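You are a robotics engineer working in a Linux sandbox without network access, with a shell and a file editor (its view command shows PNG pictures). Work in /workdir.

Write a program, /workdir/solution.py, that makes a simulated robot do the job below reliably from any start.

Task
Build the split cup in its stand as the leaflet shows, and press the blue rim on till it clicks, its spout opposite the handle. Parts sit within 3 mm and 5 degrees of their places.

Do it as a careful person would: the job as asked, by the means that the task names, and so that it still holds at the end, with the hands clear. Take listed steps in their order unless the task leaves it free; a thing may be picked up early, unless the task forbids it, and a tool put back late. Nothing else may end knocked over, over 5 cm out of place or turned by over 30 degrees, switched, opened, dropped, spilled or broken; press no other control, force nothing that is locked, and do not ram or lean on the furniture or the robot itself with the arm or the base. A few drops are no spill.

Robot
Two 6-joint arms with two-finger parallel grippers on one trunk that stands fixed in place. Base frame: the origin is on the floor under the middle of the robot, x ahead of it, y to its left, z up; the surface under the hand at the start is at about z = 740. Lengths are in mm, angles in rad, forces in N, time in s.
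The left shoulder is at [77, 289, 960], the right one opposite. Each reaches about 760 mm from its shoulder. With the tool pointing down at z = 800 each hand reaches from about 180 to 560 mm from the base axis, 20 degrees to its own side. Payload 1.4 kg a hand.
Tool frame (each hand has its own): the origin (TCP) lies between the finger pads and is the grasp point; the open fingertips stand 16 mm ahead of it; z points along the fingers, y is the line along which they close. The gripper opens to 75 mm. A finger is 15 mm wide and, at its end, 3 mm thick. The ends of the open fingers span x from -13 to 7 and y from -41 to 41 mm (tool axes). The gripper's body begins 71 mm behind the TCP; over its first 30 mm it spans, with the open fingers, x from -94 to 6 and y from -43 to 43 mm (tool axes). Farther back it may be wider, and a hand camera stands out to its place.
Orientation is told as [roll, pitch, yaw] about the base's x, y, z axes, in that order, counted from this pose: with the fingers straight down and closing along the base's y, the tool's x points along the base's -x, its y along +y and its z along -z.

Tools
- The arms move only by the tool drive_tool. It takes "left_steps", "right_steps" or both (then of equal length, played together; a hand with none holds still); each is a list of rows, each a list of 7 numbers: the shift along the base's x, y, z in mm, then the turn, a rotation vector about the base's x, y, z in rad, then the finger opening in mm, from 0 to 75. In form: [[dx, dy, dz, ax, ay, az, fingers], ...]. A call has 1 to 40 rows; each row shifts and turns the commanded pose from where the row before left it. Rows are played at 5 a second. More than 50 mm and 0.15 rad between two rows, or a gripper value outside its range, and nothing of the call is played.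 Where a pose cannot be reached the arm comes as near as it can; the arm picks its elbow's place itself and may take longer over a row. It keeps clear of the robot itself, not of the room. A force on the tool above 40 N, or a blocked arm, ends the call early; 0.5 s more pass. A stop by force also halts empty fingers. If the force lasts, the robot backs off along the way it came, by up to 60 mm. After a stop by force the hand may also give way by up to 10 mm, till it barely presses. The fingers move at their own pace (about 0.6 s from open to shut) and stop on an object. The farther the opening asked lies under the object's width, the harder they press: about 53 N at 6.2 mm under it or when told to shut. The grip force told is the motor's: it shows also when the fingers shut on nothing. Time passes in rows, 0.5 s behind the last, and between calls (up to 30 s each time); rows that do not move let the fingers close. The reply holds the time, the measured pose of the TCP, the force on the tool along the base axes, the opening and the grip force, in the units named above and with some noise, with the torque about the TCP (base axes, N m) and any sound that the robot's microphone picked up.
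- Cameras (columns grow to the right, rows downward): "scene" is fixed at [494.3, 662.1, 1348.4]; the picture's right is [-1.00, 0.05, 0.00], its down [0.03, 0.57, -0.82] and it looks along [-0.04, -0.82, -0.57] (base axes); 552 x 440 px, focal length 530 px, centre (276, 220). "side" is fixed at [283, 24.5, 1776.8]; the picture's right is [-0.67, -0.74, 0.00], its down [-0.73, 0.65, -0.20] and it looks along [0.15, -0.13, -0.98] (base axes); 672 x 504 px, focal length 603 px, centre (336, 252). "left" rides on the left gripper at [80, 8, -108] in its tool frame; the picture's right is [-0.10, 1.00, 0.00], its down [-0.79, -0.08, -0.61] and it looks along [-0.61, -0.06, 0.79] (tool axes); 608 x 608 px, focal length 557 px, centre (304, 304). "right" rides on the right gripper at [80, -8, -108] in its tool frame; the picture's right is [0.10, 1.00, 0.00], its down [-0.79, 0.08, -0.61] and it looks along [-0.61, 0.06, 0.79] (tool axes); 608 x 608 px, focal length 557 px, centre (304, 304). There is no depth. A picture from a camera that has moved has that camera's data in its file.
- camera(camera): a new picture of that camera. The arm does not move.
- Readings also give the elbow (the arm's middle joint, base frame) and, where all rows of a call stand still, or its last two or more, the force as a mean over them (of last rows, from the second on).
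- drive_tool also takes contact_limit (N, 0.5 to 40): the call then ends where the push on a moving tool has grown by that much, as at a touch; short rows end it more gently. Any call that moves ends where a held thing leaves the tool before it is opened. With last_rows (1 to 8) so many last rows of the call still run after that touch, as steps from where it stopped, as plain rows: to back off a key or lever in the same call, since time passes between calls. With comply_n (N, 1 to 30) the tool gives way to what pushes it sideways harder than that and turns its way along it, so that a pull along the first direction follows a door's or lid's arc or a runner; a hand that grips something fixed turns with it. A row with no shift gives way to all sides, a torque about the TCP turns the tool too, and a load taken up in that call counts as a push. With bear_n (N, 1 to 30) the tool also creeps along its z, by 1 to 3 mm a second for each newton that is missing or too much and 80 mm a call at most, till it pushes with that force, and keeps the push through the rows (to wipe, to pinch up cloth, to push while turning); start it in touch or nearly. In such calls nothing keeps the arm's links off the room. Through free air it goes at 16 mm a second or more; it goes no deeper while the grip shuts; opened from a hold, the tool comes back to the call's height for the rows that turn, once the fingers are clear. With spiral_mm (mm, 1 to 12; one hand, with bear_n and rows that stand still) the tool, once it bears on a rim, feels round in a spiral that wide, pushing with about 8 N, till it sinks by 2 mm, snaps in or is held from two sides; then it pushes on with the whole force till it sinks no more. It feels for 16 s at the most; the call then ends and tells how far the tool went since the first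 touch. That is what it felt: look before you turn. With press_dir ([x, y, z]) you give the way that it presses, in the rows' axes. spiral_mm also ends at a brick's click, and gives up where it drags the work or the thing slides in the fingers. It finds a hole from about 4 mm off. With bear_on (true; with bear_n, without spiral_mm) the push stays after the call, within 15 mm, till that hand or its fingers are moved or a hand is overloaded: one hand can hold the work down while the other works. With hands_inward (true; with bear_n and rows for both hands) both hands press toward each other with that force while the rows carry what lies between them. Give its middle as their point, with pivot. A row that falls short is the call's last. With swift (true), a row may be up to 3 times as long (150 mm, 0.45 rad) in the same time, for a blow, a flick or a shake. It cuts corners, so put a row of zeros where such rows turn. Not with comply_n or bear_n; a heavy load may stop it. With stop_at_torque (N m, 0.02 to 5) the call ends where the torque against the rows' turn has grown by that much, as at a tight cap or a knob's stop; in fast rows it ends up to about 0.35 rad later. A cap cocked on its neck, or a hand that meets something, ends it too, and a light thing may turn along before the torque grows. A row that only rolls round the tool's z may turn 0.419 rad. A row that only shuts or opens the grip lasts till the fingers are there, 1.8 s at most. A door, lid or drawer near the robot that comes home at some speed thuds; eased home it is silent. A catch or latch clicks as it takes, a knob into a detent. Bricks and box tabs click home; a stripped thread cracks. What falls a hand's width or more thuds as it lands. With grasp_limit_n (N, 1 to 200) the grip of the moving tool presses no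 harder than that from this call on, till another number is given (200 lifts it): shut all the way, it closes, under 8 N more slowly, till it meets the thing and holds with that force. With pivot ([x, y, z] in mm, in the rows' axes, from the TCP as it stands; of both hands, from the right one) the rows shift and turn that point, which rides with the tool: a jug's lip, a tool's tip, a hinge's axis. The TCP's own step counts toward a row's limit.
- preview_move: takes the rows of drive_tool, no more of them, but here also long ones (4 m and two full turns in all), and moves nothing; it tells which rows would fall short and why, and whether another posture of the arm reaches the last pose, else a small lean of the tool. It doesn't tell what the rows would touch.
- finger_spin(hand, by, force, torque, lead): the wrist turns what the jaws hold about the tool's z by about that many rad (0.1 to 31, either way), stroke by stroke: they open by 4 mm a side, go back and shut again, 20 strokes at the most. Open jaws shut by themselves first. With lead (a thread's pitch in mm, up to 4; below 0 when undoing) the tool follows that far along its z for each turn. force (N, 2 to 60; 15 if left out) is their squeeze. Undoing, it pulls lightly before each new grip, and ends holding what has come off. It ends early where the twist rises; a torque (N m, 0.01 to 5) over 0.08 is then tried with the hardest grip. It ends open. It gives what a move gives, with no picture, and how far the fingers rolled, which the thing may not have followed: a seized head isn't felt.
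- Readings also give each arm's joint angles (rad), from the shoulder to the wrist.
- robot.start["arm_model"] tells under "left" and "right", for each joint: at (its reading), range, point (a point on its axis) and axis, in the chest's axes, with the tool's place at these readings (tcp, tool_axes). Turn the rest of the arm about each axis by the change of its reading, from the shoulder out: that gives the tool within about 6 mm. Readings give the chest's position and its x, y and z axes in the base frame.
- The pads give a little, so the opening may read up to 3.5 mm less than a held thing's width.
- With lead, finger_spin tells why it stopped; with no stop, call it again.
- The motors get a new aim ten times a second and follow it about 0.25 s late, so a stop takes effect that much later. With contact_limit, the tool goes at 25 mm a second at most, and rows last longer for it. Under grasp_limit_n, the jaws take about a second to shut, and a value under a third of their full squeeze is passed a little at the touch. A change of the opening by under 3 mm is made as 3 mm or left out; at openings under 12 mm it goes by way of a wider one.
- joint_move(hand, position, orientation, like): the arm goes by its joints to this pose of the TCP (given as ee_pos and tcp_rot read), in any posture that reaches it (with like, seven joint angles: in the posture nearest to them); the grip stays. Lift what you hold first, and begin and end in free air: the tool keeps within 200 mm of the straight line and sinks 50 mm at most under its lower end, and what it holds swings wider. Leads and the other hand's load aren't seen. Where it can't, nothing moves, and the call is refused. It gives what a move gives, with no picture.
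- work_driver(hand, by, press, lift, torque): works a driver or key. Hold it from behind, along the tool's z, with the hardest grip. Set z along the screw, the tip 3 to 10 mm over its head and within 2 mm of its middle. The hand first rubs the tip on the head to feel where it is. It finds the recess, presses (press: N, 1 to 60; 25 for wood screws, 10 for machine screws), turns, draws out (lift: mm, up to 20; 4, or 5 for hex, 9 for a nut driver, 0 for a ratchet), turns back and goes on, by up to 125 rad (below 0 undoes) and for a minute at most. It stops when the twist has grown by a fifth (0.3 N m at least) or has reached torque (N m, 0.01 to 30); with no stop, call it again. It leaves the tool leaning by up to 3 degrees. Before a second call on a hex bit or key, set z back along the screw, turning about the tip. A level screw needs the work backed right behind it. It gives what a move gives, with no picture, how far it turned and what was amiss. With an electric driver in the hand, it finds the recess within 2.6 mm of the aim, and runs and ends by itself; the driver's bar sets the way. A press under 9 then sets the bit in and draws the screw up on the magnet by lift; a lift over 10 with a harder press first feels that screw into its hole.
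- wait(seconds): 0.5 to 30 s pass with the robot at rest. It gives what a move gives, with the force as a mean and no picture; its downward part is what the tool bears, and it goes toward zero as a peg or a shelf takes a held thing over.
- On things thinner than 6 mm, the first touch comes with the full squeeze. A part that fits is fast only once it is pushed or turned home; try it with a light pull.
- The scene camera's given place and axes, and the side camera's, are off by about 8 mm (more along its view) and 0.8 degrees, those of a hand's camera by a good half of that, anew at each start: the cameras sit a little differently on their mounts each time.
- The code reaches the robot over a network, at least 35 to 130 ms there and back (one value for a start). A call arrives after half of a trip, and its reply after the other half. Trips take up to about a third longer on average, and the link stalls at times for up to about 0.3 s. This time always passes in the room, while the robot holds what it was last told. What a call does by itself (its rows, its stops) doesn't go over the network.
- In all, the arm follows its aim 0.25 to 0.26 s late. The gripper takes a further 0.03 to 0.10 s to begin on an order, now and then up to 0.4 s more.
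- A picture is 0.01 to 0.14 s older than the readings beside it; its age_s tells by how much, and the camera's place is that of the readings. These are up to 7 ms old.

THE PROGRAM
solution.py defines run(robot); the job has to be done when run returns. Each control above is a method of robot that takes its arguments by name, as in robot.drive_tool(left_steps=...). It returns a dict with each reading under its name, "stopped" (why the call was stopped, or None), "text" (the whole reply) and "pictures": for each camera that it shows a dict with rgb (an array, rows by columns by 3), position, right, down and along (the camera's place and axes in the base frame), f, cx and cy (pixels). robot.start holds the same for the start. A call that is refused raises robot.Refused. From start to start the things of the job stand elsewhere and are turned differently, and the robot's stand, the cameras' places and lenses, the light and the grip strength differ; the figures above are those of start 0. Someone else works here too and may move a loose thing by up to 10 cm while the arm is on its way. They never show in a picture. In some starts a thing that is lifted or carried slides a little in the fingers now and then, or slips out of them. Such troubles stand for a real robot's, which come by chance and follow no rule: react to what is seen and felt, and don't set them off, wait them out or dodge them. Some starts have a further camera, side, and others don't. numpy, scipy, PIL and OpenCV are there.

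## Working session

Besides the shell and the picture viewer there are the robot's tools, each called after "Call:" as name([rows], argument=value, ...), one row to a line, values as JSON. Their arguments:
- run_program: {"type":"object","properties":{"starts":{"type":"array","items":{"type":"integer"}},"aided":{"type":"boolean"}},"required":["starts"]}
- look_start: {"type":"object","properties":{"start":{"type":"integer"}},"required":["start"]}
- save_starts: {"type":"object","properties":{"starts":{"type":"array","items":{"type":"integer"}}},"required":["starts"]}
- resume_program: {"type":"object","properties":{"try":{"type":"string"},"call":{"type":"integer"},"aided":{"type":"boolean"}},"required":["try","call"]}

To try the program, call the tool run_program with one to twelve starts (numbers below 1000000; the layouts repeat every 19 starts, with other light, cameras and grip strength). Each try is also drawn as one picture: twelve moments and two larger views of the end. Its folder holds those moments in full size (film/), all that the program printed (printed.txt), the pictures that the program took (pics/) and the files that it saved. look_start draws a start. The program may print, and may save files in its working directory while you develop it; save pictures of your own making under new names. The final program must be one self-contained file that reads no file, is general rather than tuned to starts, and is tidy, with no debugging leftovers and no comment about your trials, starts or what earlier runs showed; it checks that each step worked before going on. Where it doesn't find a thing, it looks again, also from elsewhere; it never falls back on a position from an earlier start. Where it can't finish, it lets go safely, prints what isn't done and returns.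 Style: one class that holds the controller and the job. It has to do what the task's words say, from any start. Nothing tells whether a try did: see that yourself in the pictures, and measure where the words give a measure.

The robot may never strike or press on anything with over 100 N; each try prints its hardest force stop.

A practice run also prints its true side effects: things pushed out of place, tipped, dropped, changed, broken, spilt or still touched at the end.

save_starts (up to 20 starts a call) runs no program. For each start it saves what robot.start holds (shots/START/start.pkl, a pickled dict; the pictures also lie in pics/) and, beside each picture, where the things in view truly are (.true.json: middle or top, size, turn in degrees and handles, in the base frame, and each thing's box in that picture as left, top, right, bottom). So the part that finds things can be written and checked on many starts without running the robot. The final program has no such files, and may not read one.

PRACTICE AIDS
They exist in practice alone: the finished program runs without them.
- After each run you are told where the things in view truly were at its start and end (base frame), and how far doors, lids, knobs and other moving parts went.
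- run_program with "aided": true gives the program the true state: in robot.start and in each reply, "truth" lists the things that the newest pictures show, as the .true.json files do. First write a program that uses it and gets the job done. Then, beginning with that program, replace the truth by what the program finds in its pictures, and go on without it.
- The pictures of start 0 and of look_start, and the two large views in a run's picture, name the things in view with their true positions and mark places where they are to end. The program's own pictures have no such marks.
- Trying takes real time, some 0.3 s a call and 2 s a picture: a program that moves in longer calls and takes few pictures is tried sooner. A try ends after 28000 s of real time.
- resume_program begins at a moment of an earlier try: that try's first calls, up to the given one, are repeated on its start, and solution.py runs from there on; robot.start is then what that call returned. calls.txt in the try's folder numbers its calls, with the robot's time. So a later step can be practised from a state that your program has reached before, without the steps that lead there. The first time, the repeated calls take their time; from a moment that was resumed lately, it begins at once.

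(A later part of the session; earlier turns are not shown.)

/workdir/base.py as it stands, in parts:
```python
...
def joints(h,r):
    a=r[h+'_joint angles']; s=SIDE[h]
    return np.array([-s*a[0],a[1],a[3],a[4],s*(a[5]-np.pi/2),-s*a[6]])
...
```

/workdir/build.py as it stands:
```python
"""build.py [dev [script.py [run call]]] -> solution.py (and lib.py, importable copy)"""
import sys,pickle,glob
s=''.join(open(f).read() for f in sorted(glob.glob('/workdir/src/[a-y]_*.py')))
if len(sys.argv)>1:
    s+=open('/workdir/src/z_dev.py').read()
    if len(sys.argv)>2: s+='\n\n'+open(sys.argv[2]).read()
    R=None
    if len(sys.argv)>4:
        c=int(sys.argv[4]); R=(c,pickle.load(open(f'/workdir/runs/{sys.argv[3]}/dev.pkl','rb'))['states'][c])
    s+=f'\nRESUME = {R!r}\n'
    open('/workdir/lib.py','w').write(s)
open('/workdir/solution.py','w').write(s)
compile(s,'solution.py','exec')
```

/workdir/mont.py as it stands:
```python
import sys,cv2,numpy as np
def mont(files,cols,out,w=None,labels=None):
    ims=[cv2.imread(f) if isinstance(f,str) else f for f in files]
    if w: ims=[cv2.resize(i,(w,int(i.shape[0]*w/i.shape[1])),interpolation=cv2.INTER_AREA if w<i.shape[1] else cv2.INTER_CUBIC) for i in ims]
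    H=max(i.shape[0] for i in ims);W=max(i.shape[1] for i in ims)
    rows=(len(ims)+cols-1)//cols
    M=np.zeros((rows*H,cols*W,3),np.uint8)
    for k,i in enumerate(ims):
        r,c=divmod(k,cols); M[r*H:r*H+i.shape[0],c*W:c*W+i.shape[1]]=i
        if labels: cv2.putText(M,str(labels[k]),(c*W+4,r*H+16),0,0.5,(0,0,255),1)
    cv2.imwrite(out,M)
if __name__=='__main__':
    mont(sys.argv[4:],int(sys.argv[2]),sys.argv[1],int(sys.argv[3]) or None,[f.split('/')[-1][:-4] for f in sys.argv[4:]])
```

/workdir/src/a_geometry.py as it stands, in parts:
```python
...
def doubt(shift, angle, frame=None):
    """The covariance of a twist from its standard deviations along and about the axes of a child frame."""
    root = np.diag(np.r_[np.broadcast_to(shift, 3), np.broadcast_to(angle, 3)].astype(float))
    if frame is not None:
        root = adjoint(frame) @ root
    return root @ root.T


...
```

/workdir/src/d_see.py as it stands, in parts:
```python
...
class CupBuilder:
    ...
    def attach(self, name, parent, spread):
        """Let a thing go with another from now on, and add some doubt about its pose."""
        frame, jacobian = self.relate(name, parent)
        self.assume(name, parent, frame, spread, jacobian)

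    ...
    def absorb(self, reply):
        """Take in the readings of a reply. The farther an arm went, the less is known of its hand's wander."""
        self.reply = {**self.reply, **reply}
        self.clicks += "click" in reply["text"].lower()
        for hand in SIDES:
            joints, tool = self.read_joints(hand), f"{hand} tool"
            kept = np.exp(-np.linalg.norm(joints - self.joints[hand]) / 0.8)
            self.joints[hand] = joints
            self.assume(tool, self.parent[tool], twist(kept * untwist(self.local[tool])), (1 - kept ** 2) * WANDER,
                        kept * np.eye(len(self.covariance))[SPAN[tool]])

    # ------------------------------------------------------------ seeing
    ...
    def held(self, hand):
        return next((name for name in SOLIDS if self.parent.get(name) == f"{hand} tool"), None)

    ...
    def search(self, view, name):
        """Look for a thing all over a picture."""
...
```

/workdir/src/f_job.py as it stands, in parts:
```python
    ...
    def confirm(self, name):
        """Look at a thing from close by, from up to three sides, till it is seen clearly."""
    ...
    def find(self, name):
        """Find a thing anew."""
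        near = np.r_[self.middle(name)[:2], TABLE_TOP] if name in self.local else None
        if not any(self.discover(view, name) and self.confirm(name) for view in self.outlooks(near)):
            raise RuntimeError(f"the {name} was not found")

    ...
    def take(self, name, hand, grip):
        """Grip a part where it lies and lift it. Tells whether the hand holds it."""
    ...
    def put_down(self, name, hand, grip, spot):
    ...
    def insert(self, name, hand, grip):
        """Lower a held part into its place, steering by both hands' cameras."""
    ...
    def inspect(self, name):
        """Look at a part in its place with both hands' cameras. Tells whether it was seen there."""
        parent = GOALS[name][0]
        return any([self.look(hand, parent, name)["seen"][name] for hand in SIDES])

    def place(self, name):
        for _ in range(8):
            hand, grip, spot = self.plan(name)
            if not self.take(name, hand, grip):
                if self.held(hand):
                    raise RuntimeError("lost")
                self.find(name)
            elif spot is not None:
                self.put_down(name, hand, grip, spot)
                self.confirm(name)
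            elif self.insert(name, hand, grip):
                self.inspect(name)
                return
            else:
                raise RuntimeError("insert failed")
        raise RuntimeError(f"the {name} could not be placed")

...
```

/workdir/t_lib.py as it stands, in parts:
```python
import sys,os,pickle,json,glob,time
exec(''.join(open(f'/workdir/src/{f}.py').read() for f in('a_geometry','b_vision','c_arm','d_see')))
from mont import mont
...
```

```bash
cd /workdir && grep -v '^ *$' runs/007_start5/printed.txt | cut -c1-220; ls runs/007_start5
```

```text
 > survey c0 t0 
  o1 side stand ok q0.80 e201 s0 [-2.4 -2.3 -4.   2.3  1.3 -9.1]
  o1 side board ok q0.66 e90 s0 [-0.8 -0.6 -0.6  0.4 -3.3 -0.8]
  o2 side stand ok q0.79 e181 s0 [ 0.3 -0.1 -0.2  1.9 -0.2  0.2]
  o2 side board ok q0.68 e101 s0 [-0.3 -0.  -0.3  0.2 -3.  -1.6]
  o2 side wide divider ok q0.77 e20 s0 [ 1.2 -0.4  0.6  0.   7.2  1.3]
  o2 side first medium divider ok q0.63 e12 s0 [ 1.  -0.4  0.2  0.1  9.4  0.3]
  o2 side second medium divider ok q0.64 e14 s0 [ 0.3 -0.4 -0.1  0.2  0.6 -1. ]
  o2 side first narrow divider ok q0.73 e13 s1 [ 1.6 -0.3  0.7  0.7 22.2  0.4]
  o2 side second narrow divider ok q0.76 e14 s1 [ 1.9 -0.2  1.   1.5 23.2  0.5]
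  o2 side cup ok q0.76 e135 s0 [  0.1   2.6   0.9   0.7   6.2 -24.5]
  o2 side rim ok q0.78 e77 s1 [  3.9  -0.   -4.9   4.3   1.8 -14.1]
  o2 side handle ok q0.79 e30 s0 [ 0.6  1.9  0.   1.  -0.1  1. ]
  o3 scene stand ok q0.77 e180 s1 [-7.   5.6  1.5 13.3  2.6  3.3]
  o3 scene board ok q0.75 e59 s0 [-1.6 -0.8  3.3  6.9 -0.2  0.7]
  o4 left stand ok q0.72 e223 s3 [ 12.6  -4.2   6.3   3.4 -41.9   2.3]
  o4 left board ok q0.84 e54 s1 [-0.4 -0.6 -0.4  1.   0.8  3.2]
  o4 left rim ok q0.66 e52 s1 [ 2.4 -0.4 -0.4 -7.  -5.6 14. ]
  o4 left first medium divider ok q0.80 e24 s0 [ 1.3  0.5 -1.1 -0.2 -3.3 -6.6]
  o5 left stand ok q0.73 e147 s2 [-4.5 -3.4 -2.3 -3.5  3.6  2.3]
  o5 left board ok q0.68 e36 s2 [-3.5 -0.8  1.6 -4.3  1.6  1. ]
  o5 left rim ok q0.68 e28 s0 [ 0.1  0.2 -0.1 -4.  -0.8 -0.1]
  o6 left stand ok q0.67 e121 s2 [ 2.7  1.4  4.2  7.6 -5.1 -5.4]
  o6 left board ok q0.78 e21 s0 [ 0.2 -0.  -0.5 -0.2 -2.2 -3.1]
  o7 right stand ok q0.73 e246 s1 [-7.4  2.9  4.9 14.3 23.3 17.9]
  o7 right board ok q0.72 e38 s1 [ 1.  -0.2 -0.  -5.1 -0.6  1.6]
  o7 right rim ok q0.67 e50 s1 [ 1.7 -1.1 -1.2 -3.5  4.8  0.5]
  o7 right first medium divider ok q0.60 e16 s1 [ 0.2  0.5  0.  -1.6  1.   9.7]
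  o7 right first narrow divider ok q0.69 e16 s1 [ 1.   0.2  0.4 -0.6  8.9  0.2]
  o7 right second narrow divider ok q0.76 e12 s0 [ 0.5 -0.1  0.2  0.2  5.3 -0.7]
  o8 right stand ok q0.73 e105 s2 [  3.5  -1.3  -4.8  -9.3 -10.7  -3. ]
  o8 right board ok q0.70 e82 s2 [ 1.7  0.2 -0.1  1.   1.5 -2.2]
  o8 right rim ok q0.74 e97 s2 [ 2.7  1.  -3.6  4.7  4.3 -0.8]
  o8 right wide divider ok q0.56 e14 s0 [-0.1  0.1 -0.5  0.2 -4.3 -0.9]
  o8 right first medium divider ok q0.78 e33 s1 [-1.3  0.6 -1.2  0.9 -8.1 -1.3]
  o8 right second medium divider ok q0.72 e21 s0 [ 0.6 -0.2 -0.2  0.7  8.8  1.7]
  o8 right first narrow divider ok q0.79 e29 s0 [-0.  -0.7  0.4  1.  -1.5 -2.3]
  o8 right second narrow divider ok q0.70 e21 s0 [-0.  -0.1 -0.   1.  -0.  -1.6]
  o9 right stand ok q0.71 e196 s2 [-2.6  1.1  2.4  9.8  7.2  7.1]
  o9 right board ok q0.68 e50 s1 [-0.6  0.  -0.7  1.9 -1.9  2.4]
  o9 right rim ok q0.64 e56 s1 [ 2.2 -0.3 -1.5 -2.2  0.6 -0.9]
  o9 right first medium divider ok q0.85 e40 s0 [ 0.4 -0.1  0.1 -0.1  2.2  2.7]
  o9 right first narrow divider ok q0.77 e23 s0 [ 0.2 -0.1  0.5 -1.5  1.4  0.8]
  o9 right second narrow divider ok q0.79 e17 s0 [ 0.2  0.   0.3 -1.9 -1.9  1. ]
  > confirm c17 t49 cup
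   o10 left stand ok q0.71 e54 s2 [-3.2  0.2 -0.8 -4.   1.6 10. ]
   o10 left board ok q0.85 e11 s0 [-0.4 -0.   0.5  2.2 -0.1  0.1]
   o10 left cup ok q0.77 e227 s1 [ -1.1   2.3   2.2  -1.8   1.5 -31.9]
  < confirm True [564.3 152.1 789.9] true [566.0, 150.0, 791.0] -2.0 0 err [-1.7  2.1 -1.1]
  > confirm c19 t53 rim
   o11 right board ok q0.77 e18 s3 [ 3.8  1.5  2.1  7.7 -0.1 -2.3]
   o11 right rim ok q0.74 e117 s1 [-1.6  0.3 -0.9  0.7  4.6 -3.7]
  < confirm True [ 629.6 -241.8  763.5] true [630.0, -241.0, 765.0] 0.0 0 err [-0.4 -0.8 -1.5]
  > confirm c21 t62 handle
   o12 left cup ok q0.81 e17 s0 [-1.3 -0.7 -0.1 -0.7  0.8 -2. ]
   o12 left board ok q0.67 e39 s1 [-3.5 -0.6  1.8  2.8 -0.3  3.8]
   o12 left handle ok q0.78 e41 s1 [ 1.8 -0.6  0.2 15.1 -1.3  4.1]
  < confirm True [466.9 334.6 755.6] true [471.0, 332.0, 757.0] -48.0 90 err [-4.1  2.6 -1.4]
 < survey [-3.1  1.2 -2.1 18.9 22.3  4.3] [  3.5 -11.    5.6   6.7 -17.1  13.5]
 > place c23 t67 cup
  < plan left grip67 dir [ 18.  46. -87.] spot None
  > take c23 t67 cup
   o13 left cup ok q0.69 e154 s2 [-2.7 -0.9  1.4  2.6  4.7 -5.6]
   < reach c26 [-0.1 -0.4 -0.2  0.1 -0.   0. ]
   o14 left cup ok q0.63 e122 s12 [ 0.3 -1.2  3.8  6.2 -8.5 -2.6]
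   < reach c30 [-0.5 -0.2 -0.2 -0.   0.2  0.2]
   o15 left cup ok q0.70 e109 s2 [-1.   0.4 -0.4  5.4  0.3  1. ]
   < reach c31 [-0.4  0.6 -0.1 -0.1  0.2  0.2]
   < set_fingers left 0 -> 3.9 60.3
   < straight c33 [ 2.1 -1.   3.5] F[-0.1, 0.3, -5.1]
   !! 34 stopped in row 4 (left hand): the held thing left the tool; the commanded pose is now the measured one ['stopped in row 4 (left hand): the held thing left the tool; the commanded pose is now the measured one']
   o16 left cup BAD q0.27 e-18 s13 [ -5.   -1.7  -1.6 -39.1  67.4 -23.4]
   o16 left cup BAD q0.22 e-33 s1 [ -1.5  -2.5   1.  -36.1  -5.   -0.9]
   < holds False w0.0 off [-194.7   59.9   38.3   -5.1   18.3 1538.8] true [561.0, 157.0, 791.0] 4.0 0 err [ 2.1 -3.8 53.2]
  < take False [563.1 153.2 844.2] true [561.0, 157.0, 791.0] 4.0 0 err [ 2.1 -3.8 53.2]
Stopped: lost.
done [] calls 35 pics 16 cpu 28 t 85.5
calls.txt
dev.pkl
film
film.png
o001_side.jpg
o002_side.jpg
o003_scene.jpg
o004_left.jpg
o005_left.jpg
o006_left.jpg
o007_right.jpg
o008_right.jpg
o009_right.jpg
o010_left.jpg
o011_right.jpg
o012_left.jpg
o013_left.jpg
o014_left.jpg
o015_left.jpg
o016_left.jpg
pics
printed.txt
solution.py
```

```bash
cd /workdir && python mont.py v/a.png 4 450 runs/007_start5/o01[3-6]*.jpg; tail -6 runs/007_start5/calls.txt
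```

```text
30 80.2 s drive_tool
31 80.4 s camera
32 82.0 s drive_tool
33 83.5 s drive_tool
34 85.5 s drive_tool
35 85.7 s camera
```

View /workdir/v/a.png

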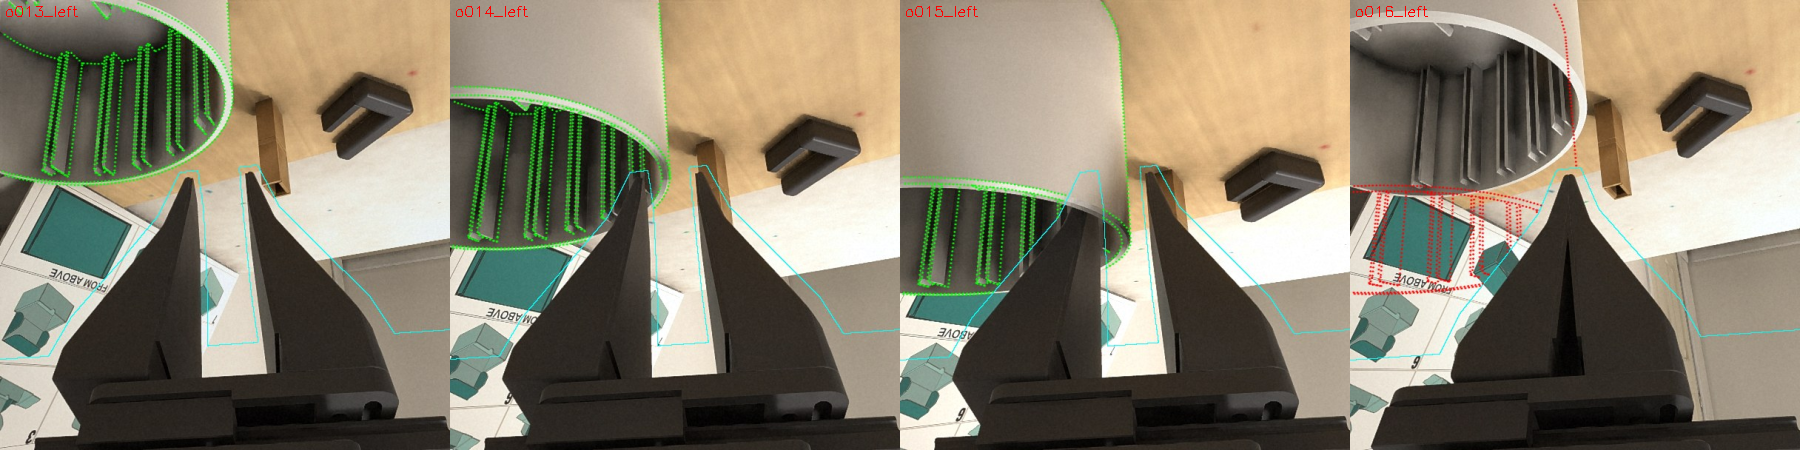

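```bash
cd /workdir && cat > ed.py <<'EOF'
def rep(f,a,b,n=1):
    p=f'/workdir/src/{f}.py'; s=open(p).read()
    assert s.count(a)>=1 and (n==0 or s.count(a)==n),(f,a,s.count(a))
    open(p,'w').write(s.replace(a,b))
def method(f,name,new):
    """replace a whole def (method or function) by new text"""
    import re
    p=f'/workdir/src/{f}.py'; s=open(p).read()
    m=re.search(r'^( *)def '+name+r'\(.*\n((\1 .*)?\n)*',s,re.M); assert m,name
    tail=len(m.group(0))-len(m.group(0).rstrip('\n'))
    new=new.strip('\n')
    open(p,'w').write(s[:m.start()]+(new+'\n'*tail if new else '')+s[m.end():])
EOF
python - <<'EOF'
from ed import *
rep('d_see','''            self.joints[hand] = joints
''','''            self.joints[hand] = joints
            if self.held(hand) and f"({hand} hand): the held thing left" in reply["text"]:
                self.attach(self.held(hand), "board", doubt(10, 0.15))
''')
rep('f_job','''            if not self.take(name, hand, grip):
                if self.held(hand):
                    raise RuntimeError("lost")
                self.find(name)
            elif spot is not None:
                self.put_down(name, hand, grip, spot)
                self.confirm(name)
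            elif self.insert(name, hand, grip):
                self.inspect(name)
                return
            else:
                raise RuntimeError("insert failed")
''','''            if self.take(name, hand, grip):
                if spot is not None:
                    self.put_down(name, hand, grip, spot)
                elif self.insert(name, hand, grip):
                    self.inspect(name)
                    return
            if self.held(hand):
                raise RuntimeError("still held")
            if not self.confirm(name):
                self.find(name)
''')
EOF
cat > show.py <<'EOF'
"""show.py run [regex to drop] : printed.txt without good fits"""
import sys,glob,re
for d in sorted(glob.glob(f'/workdir/runs/{sys.argv[1]}*')):
    print('=====',d)
    on=len(sys.argv)<4
    for l in open(d+'/printed.txt'):
        if not on and re.search(sys.argv[3],l): on=True
        if len(sys.argv)>4 and on and re.search(sys.argv[4],l): break
        if on and l.strip() and not re.search(sys.argv[2] if len(sys.argv)>2 else r' ok q',l):
            print(re.sub(r'(?<=\S) +',' ',l.rstrip()).replace('.0,',',').replace('.0]',']').replace(' divider','')[:200])
EOF
python build.py dev
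```

```text
(no output)
```

Call:
run_program(starts=[5,7,1], aided=true)

```text
start 5: the program ran to its end; ended at 236 s after 121 calls; force stops 0; side effects: none; picture: runs/008_start5/film.png
truly, at the start (base frame, mm): split cup middle [566.0, 150.0, 791.0], turned -2.0 degrees; wide divider middle [470.0, -305.0, 801.0], turned -90.0 degrees; medium divider middle [470.0, -185.0, 801.0], turned -90.0 degrees; medium divider middle [470.0, -345.0, 801.0], turned -90.0 degrees; narrow divider middle [470.0, -266.0, 801.0], turned -90.0 degrees; narrow divider middle [470.0, -226.0, 801.0], turned -90.0 degrees; cup handle middle [471.0, 332.0, 757.0], turned -48.0 degrees; spout rim middle [630.0, -241.0, 765.0], turned 0.0 degrees; cup stand middle [505.0, -35.0, 763.0], turned -90.0 degrees; split cup board middle [555.0, -35.0, 777.0], turned -90.0 degrees
truly, at the end (base frame, mm): split cup middle [497.0, -34.0, 809.0], turned -90.0 degrees; wide divider middle [470.0, -305.0, 801.0], turned -90.0 degrees; medium divider middle [470.0, -185.0, 801.0], turned -90.0 degrees; medium divider middle [470.0, -345.0, 801.0], turned -90.0 degrees; narrow divider middle [470.0, -266.0, 801.0], turned -90.0 degrees; narrow divider middle [470.0, -226.0, 801.0], turned -90.0 degrees; cup handle middle [471.0, 332.0, 757.0], turned -46.0 degrees; spout rim middle [630.0, -241.0, 765.0], turned 0.0 degrees; cup stand middle [505.0, -35.0, 763.0], turned -90.0 degrees; split cup board middle [555.0, -35.0, 777.0], turned -90.0 degrees; split cup leaflet middle [830.0, -35.0, 873.0], turned -90.0 degrees
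                                                                                                                                                                                                                                                                                                                                                                                                                                                                                                                                                                                                                                                                                                                                                                                                                                                                                                                                                                                                                                                                                                                                                                                                                                                                                                                                                                                                                                                                                                                                                                                                                                                                                                                                                                                                                                                                                                                                                                                                                                                                                                                                                                                                                                                                                                                                                                                                                                                                                                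                                                     
done ['cup'] calls 121 pics 50 cpu 44 t 236.1

start 7: the program ran to its end; ended at 309 s after 212 calls; force stops 0; side effects: none; picture: runs/008_start7/film.png
truly, at the start (base frame, mm): split cup middle [520.0, 172.0, 791.0], turned -15.0 degrees; wide divider middle [470.0, -305.0, 801.0], turned -90.0 degrees; medium divider middle [470.0, -185.0, 801.0], turned -90.0 degrees; medium divider middle [470.0, -345.0, 801.0], turned -90.0 degrees; narrow divider middle [470.0, -267.0, 801.0], turned -90.0 degrees; narrow divider middle [470.0, -227.0, 801.0], turned -90.0 degrees; cup handle middle [405.0, 204.0, 757.0], turned 33.0 degrees; spout rim middle [619.0, -260.0, 765.0], turned -167.0 degrees; cup stand middle [505.0, -35.0, 763.0], turned -90.0 degrees; split cup board middle [555.0, -35.0, 777.0], turned -90.0 degrees
truly, at the end (base frame, mm): split cup middle [498.0, -36.0, 809.0], turned -90.0 degrees; wide divider middle [504.0, -36.0, 823.0], turned -90.0 degrees; medium divider middle [506.0, -58.0, 823.0], turned -90.0 degrees; medium divider middle [470.0, -345.0, 801.0], turned -90.0 degrees; narrow divider middle [470.0, -267.0, 801.0], turned -90.0 degrees; narrow divider middle [470.0, -227.0, 801.0], turned -90.0 degrees; cup handle middle [405.0, 204.0, 757.0], turned 33.0 degrees; spout rim middle [619.0, -260.0, 765.0], turned -167.0 degrees; cup stand middle [505.0, -35.0, 763.0], turned -90.0 degrees; split cup board middle [555.0, -35.0, 777.0], turned -90.0 degrees; split cup leaflet middle [830.0, -35.0, 873.0], turned -90.0 degrees
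                                                                                                                                                                                                                                                                                                                                                                                                                                                                                                                                                                                                                                                                                                                                                                                                                                                                                                                                                                                                                                                                                                                                                                                                                                                                                                                                                                                                                                                                                                                                                                                                                                                                                                                                                                                                                                                                                                                                                                                                                                                                                                                                                                                                                                                                                                                                                                                                                                                                                                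             
done ['cup', 'wide divider', 'first medium divider'] calls 212 pics 91 cpu 50 t 308.6

start 1: the program ran to its end; ended at 275 s after 154 calls; force stops 0; side effects: none; picture: runs/008_start1/film.png
truly, at the start (base frame, mm): split cup middle [607.0, 126.0, 791.0], turned 3.0 degrees; wide divider middle [470.0, -355.0, 801.0], turned -90.0 degrees; medium divider middle [470.0, -235.0, 801.0], turned -90.0 degrees; medium divider middle [470.0, -395.0, 801.0], turned -90.0 degrees; narrow divider middle [470.0, -317.0, 801.0], turned -90.0 degrees; narrow divider middle [470.0, -277.0, 801.0], turned -90.0 degrees; cup handle middle [417.0, 269.0, 757.0], turned -123.0 degrees; spout rim middle [630.0, -291.0, 765.0], turned 0.0 degrees; cup stand middle [505.0, -85.0, 763.0], turned -90.0 degrees; split cup board middle [555.0, -85.0, 777.0], turned -90.0 degrees
truly, at the end (base frame, mm): split cup middle [497.0, -85.0, 809.0], turned -90.0 degrees; wide divider middle [470.0, -355.0, 801.0], turned -90.0 degrees; medium divider middle [470.0, -235.0, 801.0], turned -90.0 degrees; medium divider middle [470.0, -395.0, 801.0], turned -90.0 degrees; narrow divider middle [470.0, -317.0, 801.0], turned -90.0 degrees; narrow divider middle [470.0, -277.0, 801.0], turned -90.0 degrees; cup handle middle [417.0, 269.0, 757.0], turned -120.0 degrees; spout rim middle [630.0, -291.0, 765.0], turned 0.0 degrees; cup stand middle [505.0, -85.0, 763.0], turned -90.0 degrees; split cup board middle [555.0, -85.0, 777.0], turned -90.0 degrees; split cup leaflet middle [830.0, -85.0, 873.0], turned -90.0 degrees
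                                                                                                                                                                                                                                                                                                                                                                                                                                                                                                                                                                                                                                                                                                                                                                                                                                                                                                                                                                                                                                                                                                                                                                                                                                                                                                                                                                                                                                                                                                                                                                                                                                                                                                                                                                                                                                                                                                                                                                                                                                                                                                                                                                                                                                                                                                                                                                                                                                                                                                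                                                     
done ['cup'] calls 154 pics 60 cpu 45 t 275.3
```

```bash
cd /workdir && python show.py 008_start5 ' ok q|reach c|confirm' | head -50; python show.py 008_start7 ' ok q|confirm' 'place.*cup' | head -110
```

```text
===== /workdir/runs/008_start5
 > survey c0 t0
   o12 left cup BAD q0.00 e-inf s0 [ 0. -0. -0. 0. 0. 0.]
 < survey [-2.5 0.2 -1.2 18. 21.8 4.4] [ 4.5 -11.4 3.5 8.7 -17.3 14.4]
 > place c23 t68 cup
  < plan left grip67 dir [ 18. 46. -87.] spot None
  > take c23 t68 cup
   o13 left cup BAD q0.13 e-95 s16 [ 8.2 1.7 3.6 12.9 -22.7 -11.2]
  < take False [564.1 152.1 789.9] true [624, 138, 791] -3.0 0 err [-59.9 14.1 -1.1]
  < plan left grip97 dir [ 76. -3. -64.] spot None
  > take c29 t83 cup
   < set_fingers left 0 -> 9.4 60.0
   < straight c37 [ 7. -2.1 13.7] F[-0.4, 0.4, -5.9]
   < holds True w9.4 off [-188.3 103.8 12.4 -20.3 67.8 1542.9] true [609, 143, 816] -2.0 4 err [-0.5 3.3 2.4]
  < take True [608.5 146.3 818.4] true [609, 143, 816] -2.0 4 err [-0.5 3.3 2.4]
  > insert c39 t99 cup
   < holds True w9.4 off [-3.6 -1.6 29.6 -0.3 25.3 -0.7] true [496, -32, 836] -90.0 2 err [-2.1 0.4 -0.5]
   < holds True w9.4 off [-0.2 -0.5 16.9 -6.7 -1.5 2.6] true [497, -34, 823] -90.0 1 err [-1.9 -0. -0.5]
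   < straight c49 [ 0.2 -1.2 -4.7] F[11.8, -4.5, 0.8]
   < holds True w9.4 off [-0.5 0.2 2.9 2.8 -2.4 3.1] true [497, -34, 810] -90.0 0 err [-1.8 0.4 -1.6]
   > let_go c51 t114
    < set_fingers left 19 -> 19.3 0.0
    < straight c54 [-2. -0.2 -5.6] F[2.7, -2.1, -2.2]
  < insert True [494.8 -33.4 807.8] true [497, -34, 809] -90.0 0 err [-2.2 0.6 -1.2]
  < inspect True off [-0.9 -0.9 2.2 -2.1 -5.3 6.6] true [497, -34, 809] -90.0 0 err [-2.6 0.7 -1.2]
 < place None [494.4 -33.3 807.8] true [497, -34, 809] -90.0 0 err [-2.6 0.7 -1.2]
 > place c57 t121 wide
  < plan right grip6 dir [ 50. 0. -87.] spot None
  > take c57 t121 wide
   o28 right wide BAD q0.36 e2 s3 [ -0.2 0.2 0.5 -1.2 0.1 -13.1]
  < take False [ 468.5 -304.5 800.6] true [470, -305, 801] -90.0 0 err [-1.5 0.5 -0.4]
  < plan right grip6 dir [ 50. 0. -87.] spot None
  > take c65 t137 wide
   o31 right wide BAD q0.37 e2 s19 [-0.9 0.7 -0.4 -0.6 18.1 25.6]
  < take False [ 468.6 -305.2 800.9] true [470, -305, 801] -90.0 0 err [-1.4 -0.2 -0.1]
  < plan right grip6 dir [ 50. 1. -87.] spot None
  > take c73 t151 wide
   o34 right wide BAD q0.29 e-3 s3 [ 0.5 0.7 0.6 0.3 -0.7 -11.7]
  < take False [ 468.3 -305.9 801. ] true [470, -305, 801] -90.0 0 err [-1.7 -0.9 0. ]
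  < plan right grip6 dir [ 50. 1. -87.] spot None
  > take c81 t165 wide
   o37 right wide BAD q0.28 e-4 s2 [-0. 0. 0.1 -0.5 -1.6 -9.7]
  < take False [ 468.1 -306.7 801.1] true [470, -305, 801] -90.0 0 err [-1.9 -1.7 0.1]
  < plan right grip6 dir [ 50. 1. -87.] spot None
  > take c89 t179 wide
   o40 right wide BAD q0.29 e-4 s2 [ 0.4 -0.1 -0.2 -0.4 -2.3 -9. ]
  < take False [ 467.9 -307.4 801.3] true [470, -305, 801] -90.0 0 err [-2.1 -2.4 0.3]
  < plan right grip6 dir [ 50. 2. -87.] spot None
  > take c97 t193 wide
   o43 right wide BAD q0.24 e-8 s1 [-0.3 -0.1 -0.2 -0.5 -0.9 -5.7]
===== /workdir/runs/008_start7
 > place c23 t67 cup
  < plan left grip25 dir [ 12. 48. -87.] spot None
  > take c23 t67 cup
   < reach c26 [-0.2 0.2 -0.1 -0.1 -0.2 0.1]
   < reach c28 [ 0. -0.2 -0.3 0.1 0.1 -0. ]
   < reach c29 [ 0.3 -0.4 -0.2 0.1 0. 0.1]
   < set_fingers left 0 -> 4.0 53.2
   < straight c31 [ 2.6 -1. 3.7] F[0.4, 0.2, -4.2]
   < holds True w4.0 off [-220. 10.2 34.9 -1.8 18.6 1326.6] true [515, 176, 841] -14.0 1 err [5.2 7.5 0.8]
  < take True [520.2 183.5 841.8] true [515, 176, 841] -14.0 1 err [5.2 7.5 0.8]
  > insert c33 t81 cup
   < watch FAILED ('right', array([515.4, -29. , 778. ]), array([-0.8, -0.5, 0.6]), 240)
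   < holds True w4.0 off [ -4.7 -9. 29.6 -27.9 12.6 -7.5] true [490, -32, 836] -90.0 2 err [10. 6.7 1.4]
   < reach c42 [ 0.9 0.1 0.3 0. -0. -0.1]
   < holds True w4.0 off [-1.1 -0.5 17.5 -0.8 0.2 2.7] true [497, -35, 824] -89.0 1 err [10.4 6.3 1.1]
   < straight c46 [ 1.1 -1.4 -4.1] F[0.6, 0.3, 4.4]
   < holds True w4.0 off [-1.1 -0.4 2.8 0.9 -2.4 5.5] true [497, -35, 810] -89.0 0 err [10.4 6.3 0.5]
   > let_go c49 t94
    < set_fingers left 13 -> 13.0 0.2
    < straight c52 [-2.5 1.7 -8.5] F[-0.1, 0.8, -3.4]
  < insert True [507.5 -28.7 811.1] true [497, -35, 809] -89.0 0 err [10.5 6.3 2.1]
  < inspect True off [ 0.1 0. 4.6 3.1 -9.1 12.5] true [497, -35, 809] -89.0 0 err [10.7 5.4 3.4]
 < place None [507.7 -29.6 812.4] true [497, -35, 809] -89.0 0 err [10.7 5.4 3.4]
 > place c55 t99 wide
  < plan right grip7 dir [ 57. 1. -82.] spot None
  > take c55 t99 wide
   < reach c58 [-0.6 -0.7 -0.2 0.2 -0.1 -0.1]
   < reach c61 [-0.4 0.2 -0.1 -0.1 -0. 0.1]
   < reach c62 [-0.6 0.5 0. -0.4 0. -0.3]
   < set_fingers right 0 -> 1.5 52.9
   < straight c64 [0.6 1. 0.2] F[-0.9, 0.4, -4.2]
   o31 right wide BAD q0.35 e2 s0 [ 0.2 0.1 -0. -0.2 -3.6 -3.6]
   < holds True w1.5 off [273.5 -26.3 89.9 67. -0.5 -2.4] true [472, -306, 919] -88.0 0 err [22.4 3.5 -0.4]
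  < take True [ 494.4 -302.5 918.6] true [472, -306, 919] -88.0 0 err [22.4 3.5 -0.4]
  > insert c66 t114 wide
   o33 right wide BAD q0.35 e1 s2 [ 0.3 0.6 0.3 -5.5 0.2 0.8]
   o33 right wide BAD q0.35 e2 s1 [ 0.3 0.4 0.5 -5.8 0.6 0.1]
   < holds True w1.5 off [ -2.4 -15.5 99.6 -76.5 -2.6 9.6] true [493, -32, 923] -89.0 4 err [11.8 7.3 2.7]
   < reach c73 [ 0.2 0.3 0.5 0.2 0.1 -0.1]
   o35 right wide BAD q0.36 e2 s0 [ 0.3 0.3 0.1 -3. -0. 0.6]
   o35 right wide BAD q0.36 e3 s0 [ 0.2 0.2 0.1 -2.9 -0. -0.4]
   < holds True w1.5 off [ 0.3 -1.4 82.6 -18.8 -5.5 6.1] true [504, -34, 906] -89.0 1 err [11.7 6.9 2.8]
   < straight c76 [-1.1 0.3 1.4] F[9.5, 5, 1.9]
   o37 right wide BAD q0.39 e4 s0 [ 0.1 0.1 0. -1.9 -0.5 -1.2]
   < holds True w1.5 off [ 0.3 0.3 62.4 -3.2 -1.6 -2. ] true [504, -35, 886] -89.0 0 err [12.7 7.7 2.4]
   < straight c79 [-0.9 0.1 -5.6] F[6.6, 4.7, 1.9]
   < straight c80 [ 0.4 -1. -0.3] F[0.3, 0.3, 3.7]
   < straight c81 [-1.2 -0. -2.3] F[0.1, 0.7, 3.5]
   > let_go c81 t139
    < set_fingers right 13 -> 12.5 0.1
    < straight c84 [-1.8 -0.1 -0. ] F[2.9, 2.2, -1.8]
  < insert True [517.7 -27.5 828.4] true [503, -35, 823] -89.0 0 err [14.7 7.5 5.4]
  < inspect True off [-1.6 2.5 -0.5 36.9 17.1 28.2] true [503, -35, 823] -89.0 0 err [14.3 8.2 2.4]
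 < place None [517.3 -26.8 825.4] true [503, -35, 823] -89.0 0 err [14.3 8.2 2.4]
 > place c87 t144 first medium
  < plan right grip7 dir [ 57. 1. -82.] spot None
  > take c87 t144 first medium
   < reach c90 [-0.1 -0.1 -0. 0. 0.1 0.1]
   < reach c92 [-0.7 0. -0.2 0.1 -0.1 -0. ]
   < reach c94 [-0.2 0.1 -0.3 0.1 0.1 0.1]
   < set_fingers right 0 -> 1.5 52.5
   < straight c96 [0.7 1.6 0.8] F[-0.4, 0.3, -4.8]
   o43 right first medium BAD q0.39 e5 s1 [ 0.3 0.3 0.5 -3.9 -5.4 -0.4]
   < holds True w1.5 off [127.9 -29.5 93.7 85.2 33.1 30.5] true [469, -186, 920] -89.0 1 err [18.9 6.9 1. ]
  < take True [ 487.9 -179.1 921. ] true [469, -186, 920] -89.0 1 err [18.9 6.9 1. ]
  > insert c98 t158 first medium
   < holds True w1.5 off [ -0.5 -11. 104. -91.6 -2.5 -5.9] true [499, -58, 926] -91.0 5 err [12.6 10.1 3.6]
   < reach c104 [-0.9 0.2 0.1 0.2 -0. -0.1]
   < holds True w1.5 off [ 0.8 -0.7 86.3 -11.1 -1.7 -2.7] true [506, -59, 909] -91.0 2 err [11.8 9.7 2.8]
   < straight c107 [ 0.7 0. -13.5] F[5.8, 4.6, 4.7]
   < holds True w1.5 off [ 0. 1.1 78.1 20. 3.2 7.4] true [505, -59, 900] -90.0 2 err [13. 10.1 3.5]
   < straight c110 [-1.6 1.6 -0.3] F[-8.8, -5.4, -2.2]
   < reach c111 [0.1 0.3 0.5 0.2 0.1 0.1]
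   o51 right first medium BAD q0.39 e5 s1 [-0. 0.2 -0.1 0.9 0.7 4.3]
   < holds True w1.5 off [ 2.5 -0.2 83.8 -3.8 -22.5 -25.8] true [505, -58, 906] -91.0 2 err [13.1 8.1 3.3]
   < reach c115 [ 0.8 0.1 0.1 0.1 0.5 -0.1]
   o53 right first medium BAD q0.37 e3 s0 [ 0.2 0.1 -0.1 0.3 -1.1 -2.1]
   < holds True w1.5 off [-2.4 -1.3 84.2 -7.9 0.8 23.8] true [505, -56, 907] -89.0 1 err [12.1 9.7 2.5]
   < reach c118 [ 0.4 -0.4 0.5 0. 0.1 -0.3]
   o55 right first medium BAD q0.35 e1 s1 [ 0.1 0.2 -0.2 1.6 -0.9 4.5]
   o55 right first medium BAD q0.37 e3 s2 [ 0.8 0.4 -0.5 2.6 -2.8 -5.8]
   < holds True w1.5 off [ 0.3 1.7 85.2 2.1 -15. -12.2] true [506, -57, 908] -90.0 1 err [13.5 8.9 2.5]
   < straight c121 [-0.2 0.7 -3.7] F[5.9, 4.8, 1.9]
   < holds True w1.5 off [-2.8 -1.6 66. 0.8 16.1 13.7] true [504, -56, 888] -90.0 1 err [12.3 8.9 3.3]
   < straight c124 [ 0.8 -3.3 -2.9] F[1.1, -0.7, 3.3]
   < straight c125 [-1.3 -1.4 -3.5] F[-0.2, 1.5, 3.6]
   < straight c126 [-1.1 -1.6 -3. ] F[2.3, 0.8, 3.2]
   > let_go c126 t190
    < set_fingers right 13 -> 12.5 0.0
    < straight c129 [-1.1 0.7 0.4] F[-1.2, -0.1, -3]
  < insert True [519.6 -47.4 828.2] true [506, -58, 823] -90.0 0 err [13.6 10.6 5.2]
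  < inspect True off [-1.2 0.1 0.2 -4.1 14.6 11.5] true [506, -58, 823] -90.0 0 err [12.4 8.8 2.3]
 < place None [518.4 -49.2 825.3] true [506, -58, 823] -90.0 0 err [12.4 8.8 2.3]
 > place c132 t195 second medium
  < plan right grip8 dir [ 64. 2. -77.] spot None
  > take c132 t195 second medium
   < reach c135 [-0.3 -0.1 -0.2 -0. -0.1 -0. ]
   < reach c137 [ 0.1 -0.2 0.2 0. -0. 0. ]
   o62 right second medium BAD q0.36 e2 s10 [-1. 0.7 -0.8 -0.6 4.1 20.4]
  < take False [ 489.3 -337.6 800.9] true [470, -345, 801] -90.0 0 err [19.3 7.4 -0.1]
  < plan right grip8 dir [ 64. 3. -77.] spot None
  > take c142 t210 second medium
   < reach c145 [-0.4 -0.3 -0.3 0.1 -0.1 -0. ]
   < reach c147 [-0.2 -0. -0.3 0. -0.1 -0. ]
   o66 right second medium BAD q0.28 e-7 s4 [-1. -0.2 -0.1 0.3 1.2 10.5]
  < take False [ 489.4 -337.8 800.7] true [470, -345, 801] -90.0 0 err [19.4 7.2 -0.3]
  < plan right grip8 dir [ 64. 3. -77.] spot None
  > take c152 t224 second medium
   < reach c155 [-0.3 0. -0.1 -0.1 -0.1 -0.1]
```

```bash
cd /workdir && d=runs/008_start7; python mont.py v/a.png 3 608 runs/008_start5/o028*.jpg $d/o066*.jpg $d/o047*.jpg $d/o046*.jpg $d/o048*.jpg $d/o058*.jpg
```

```text
(no output)
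```

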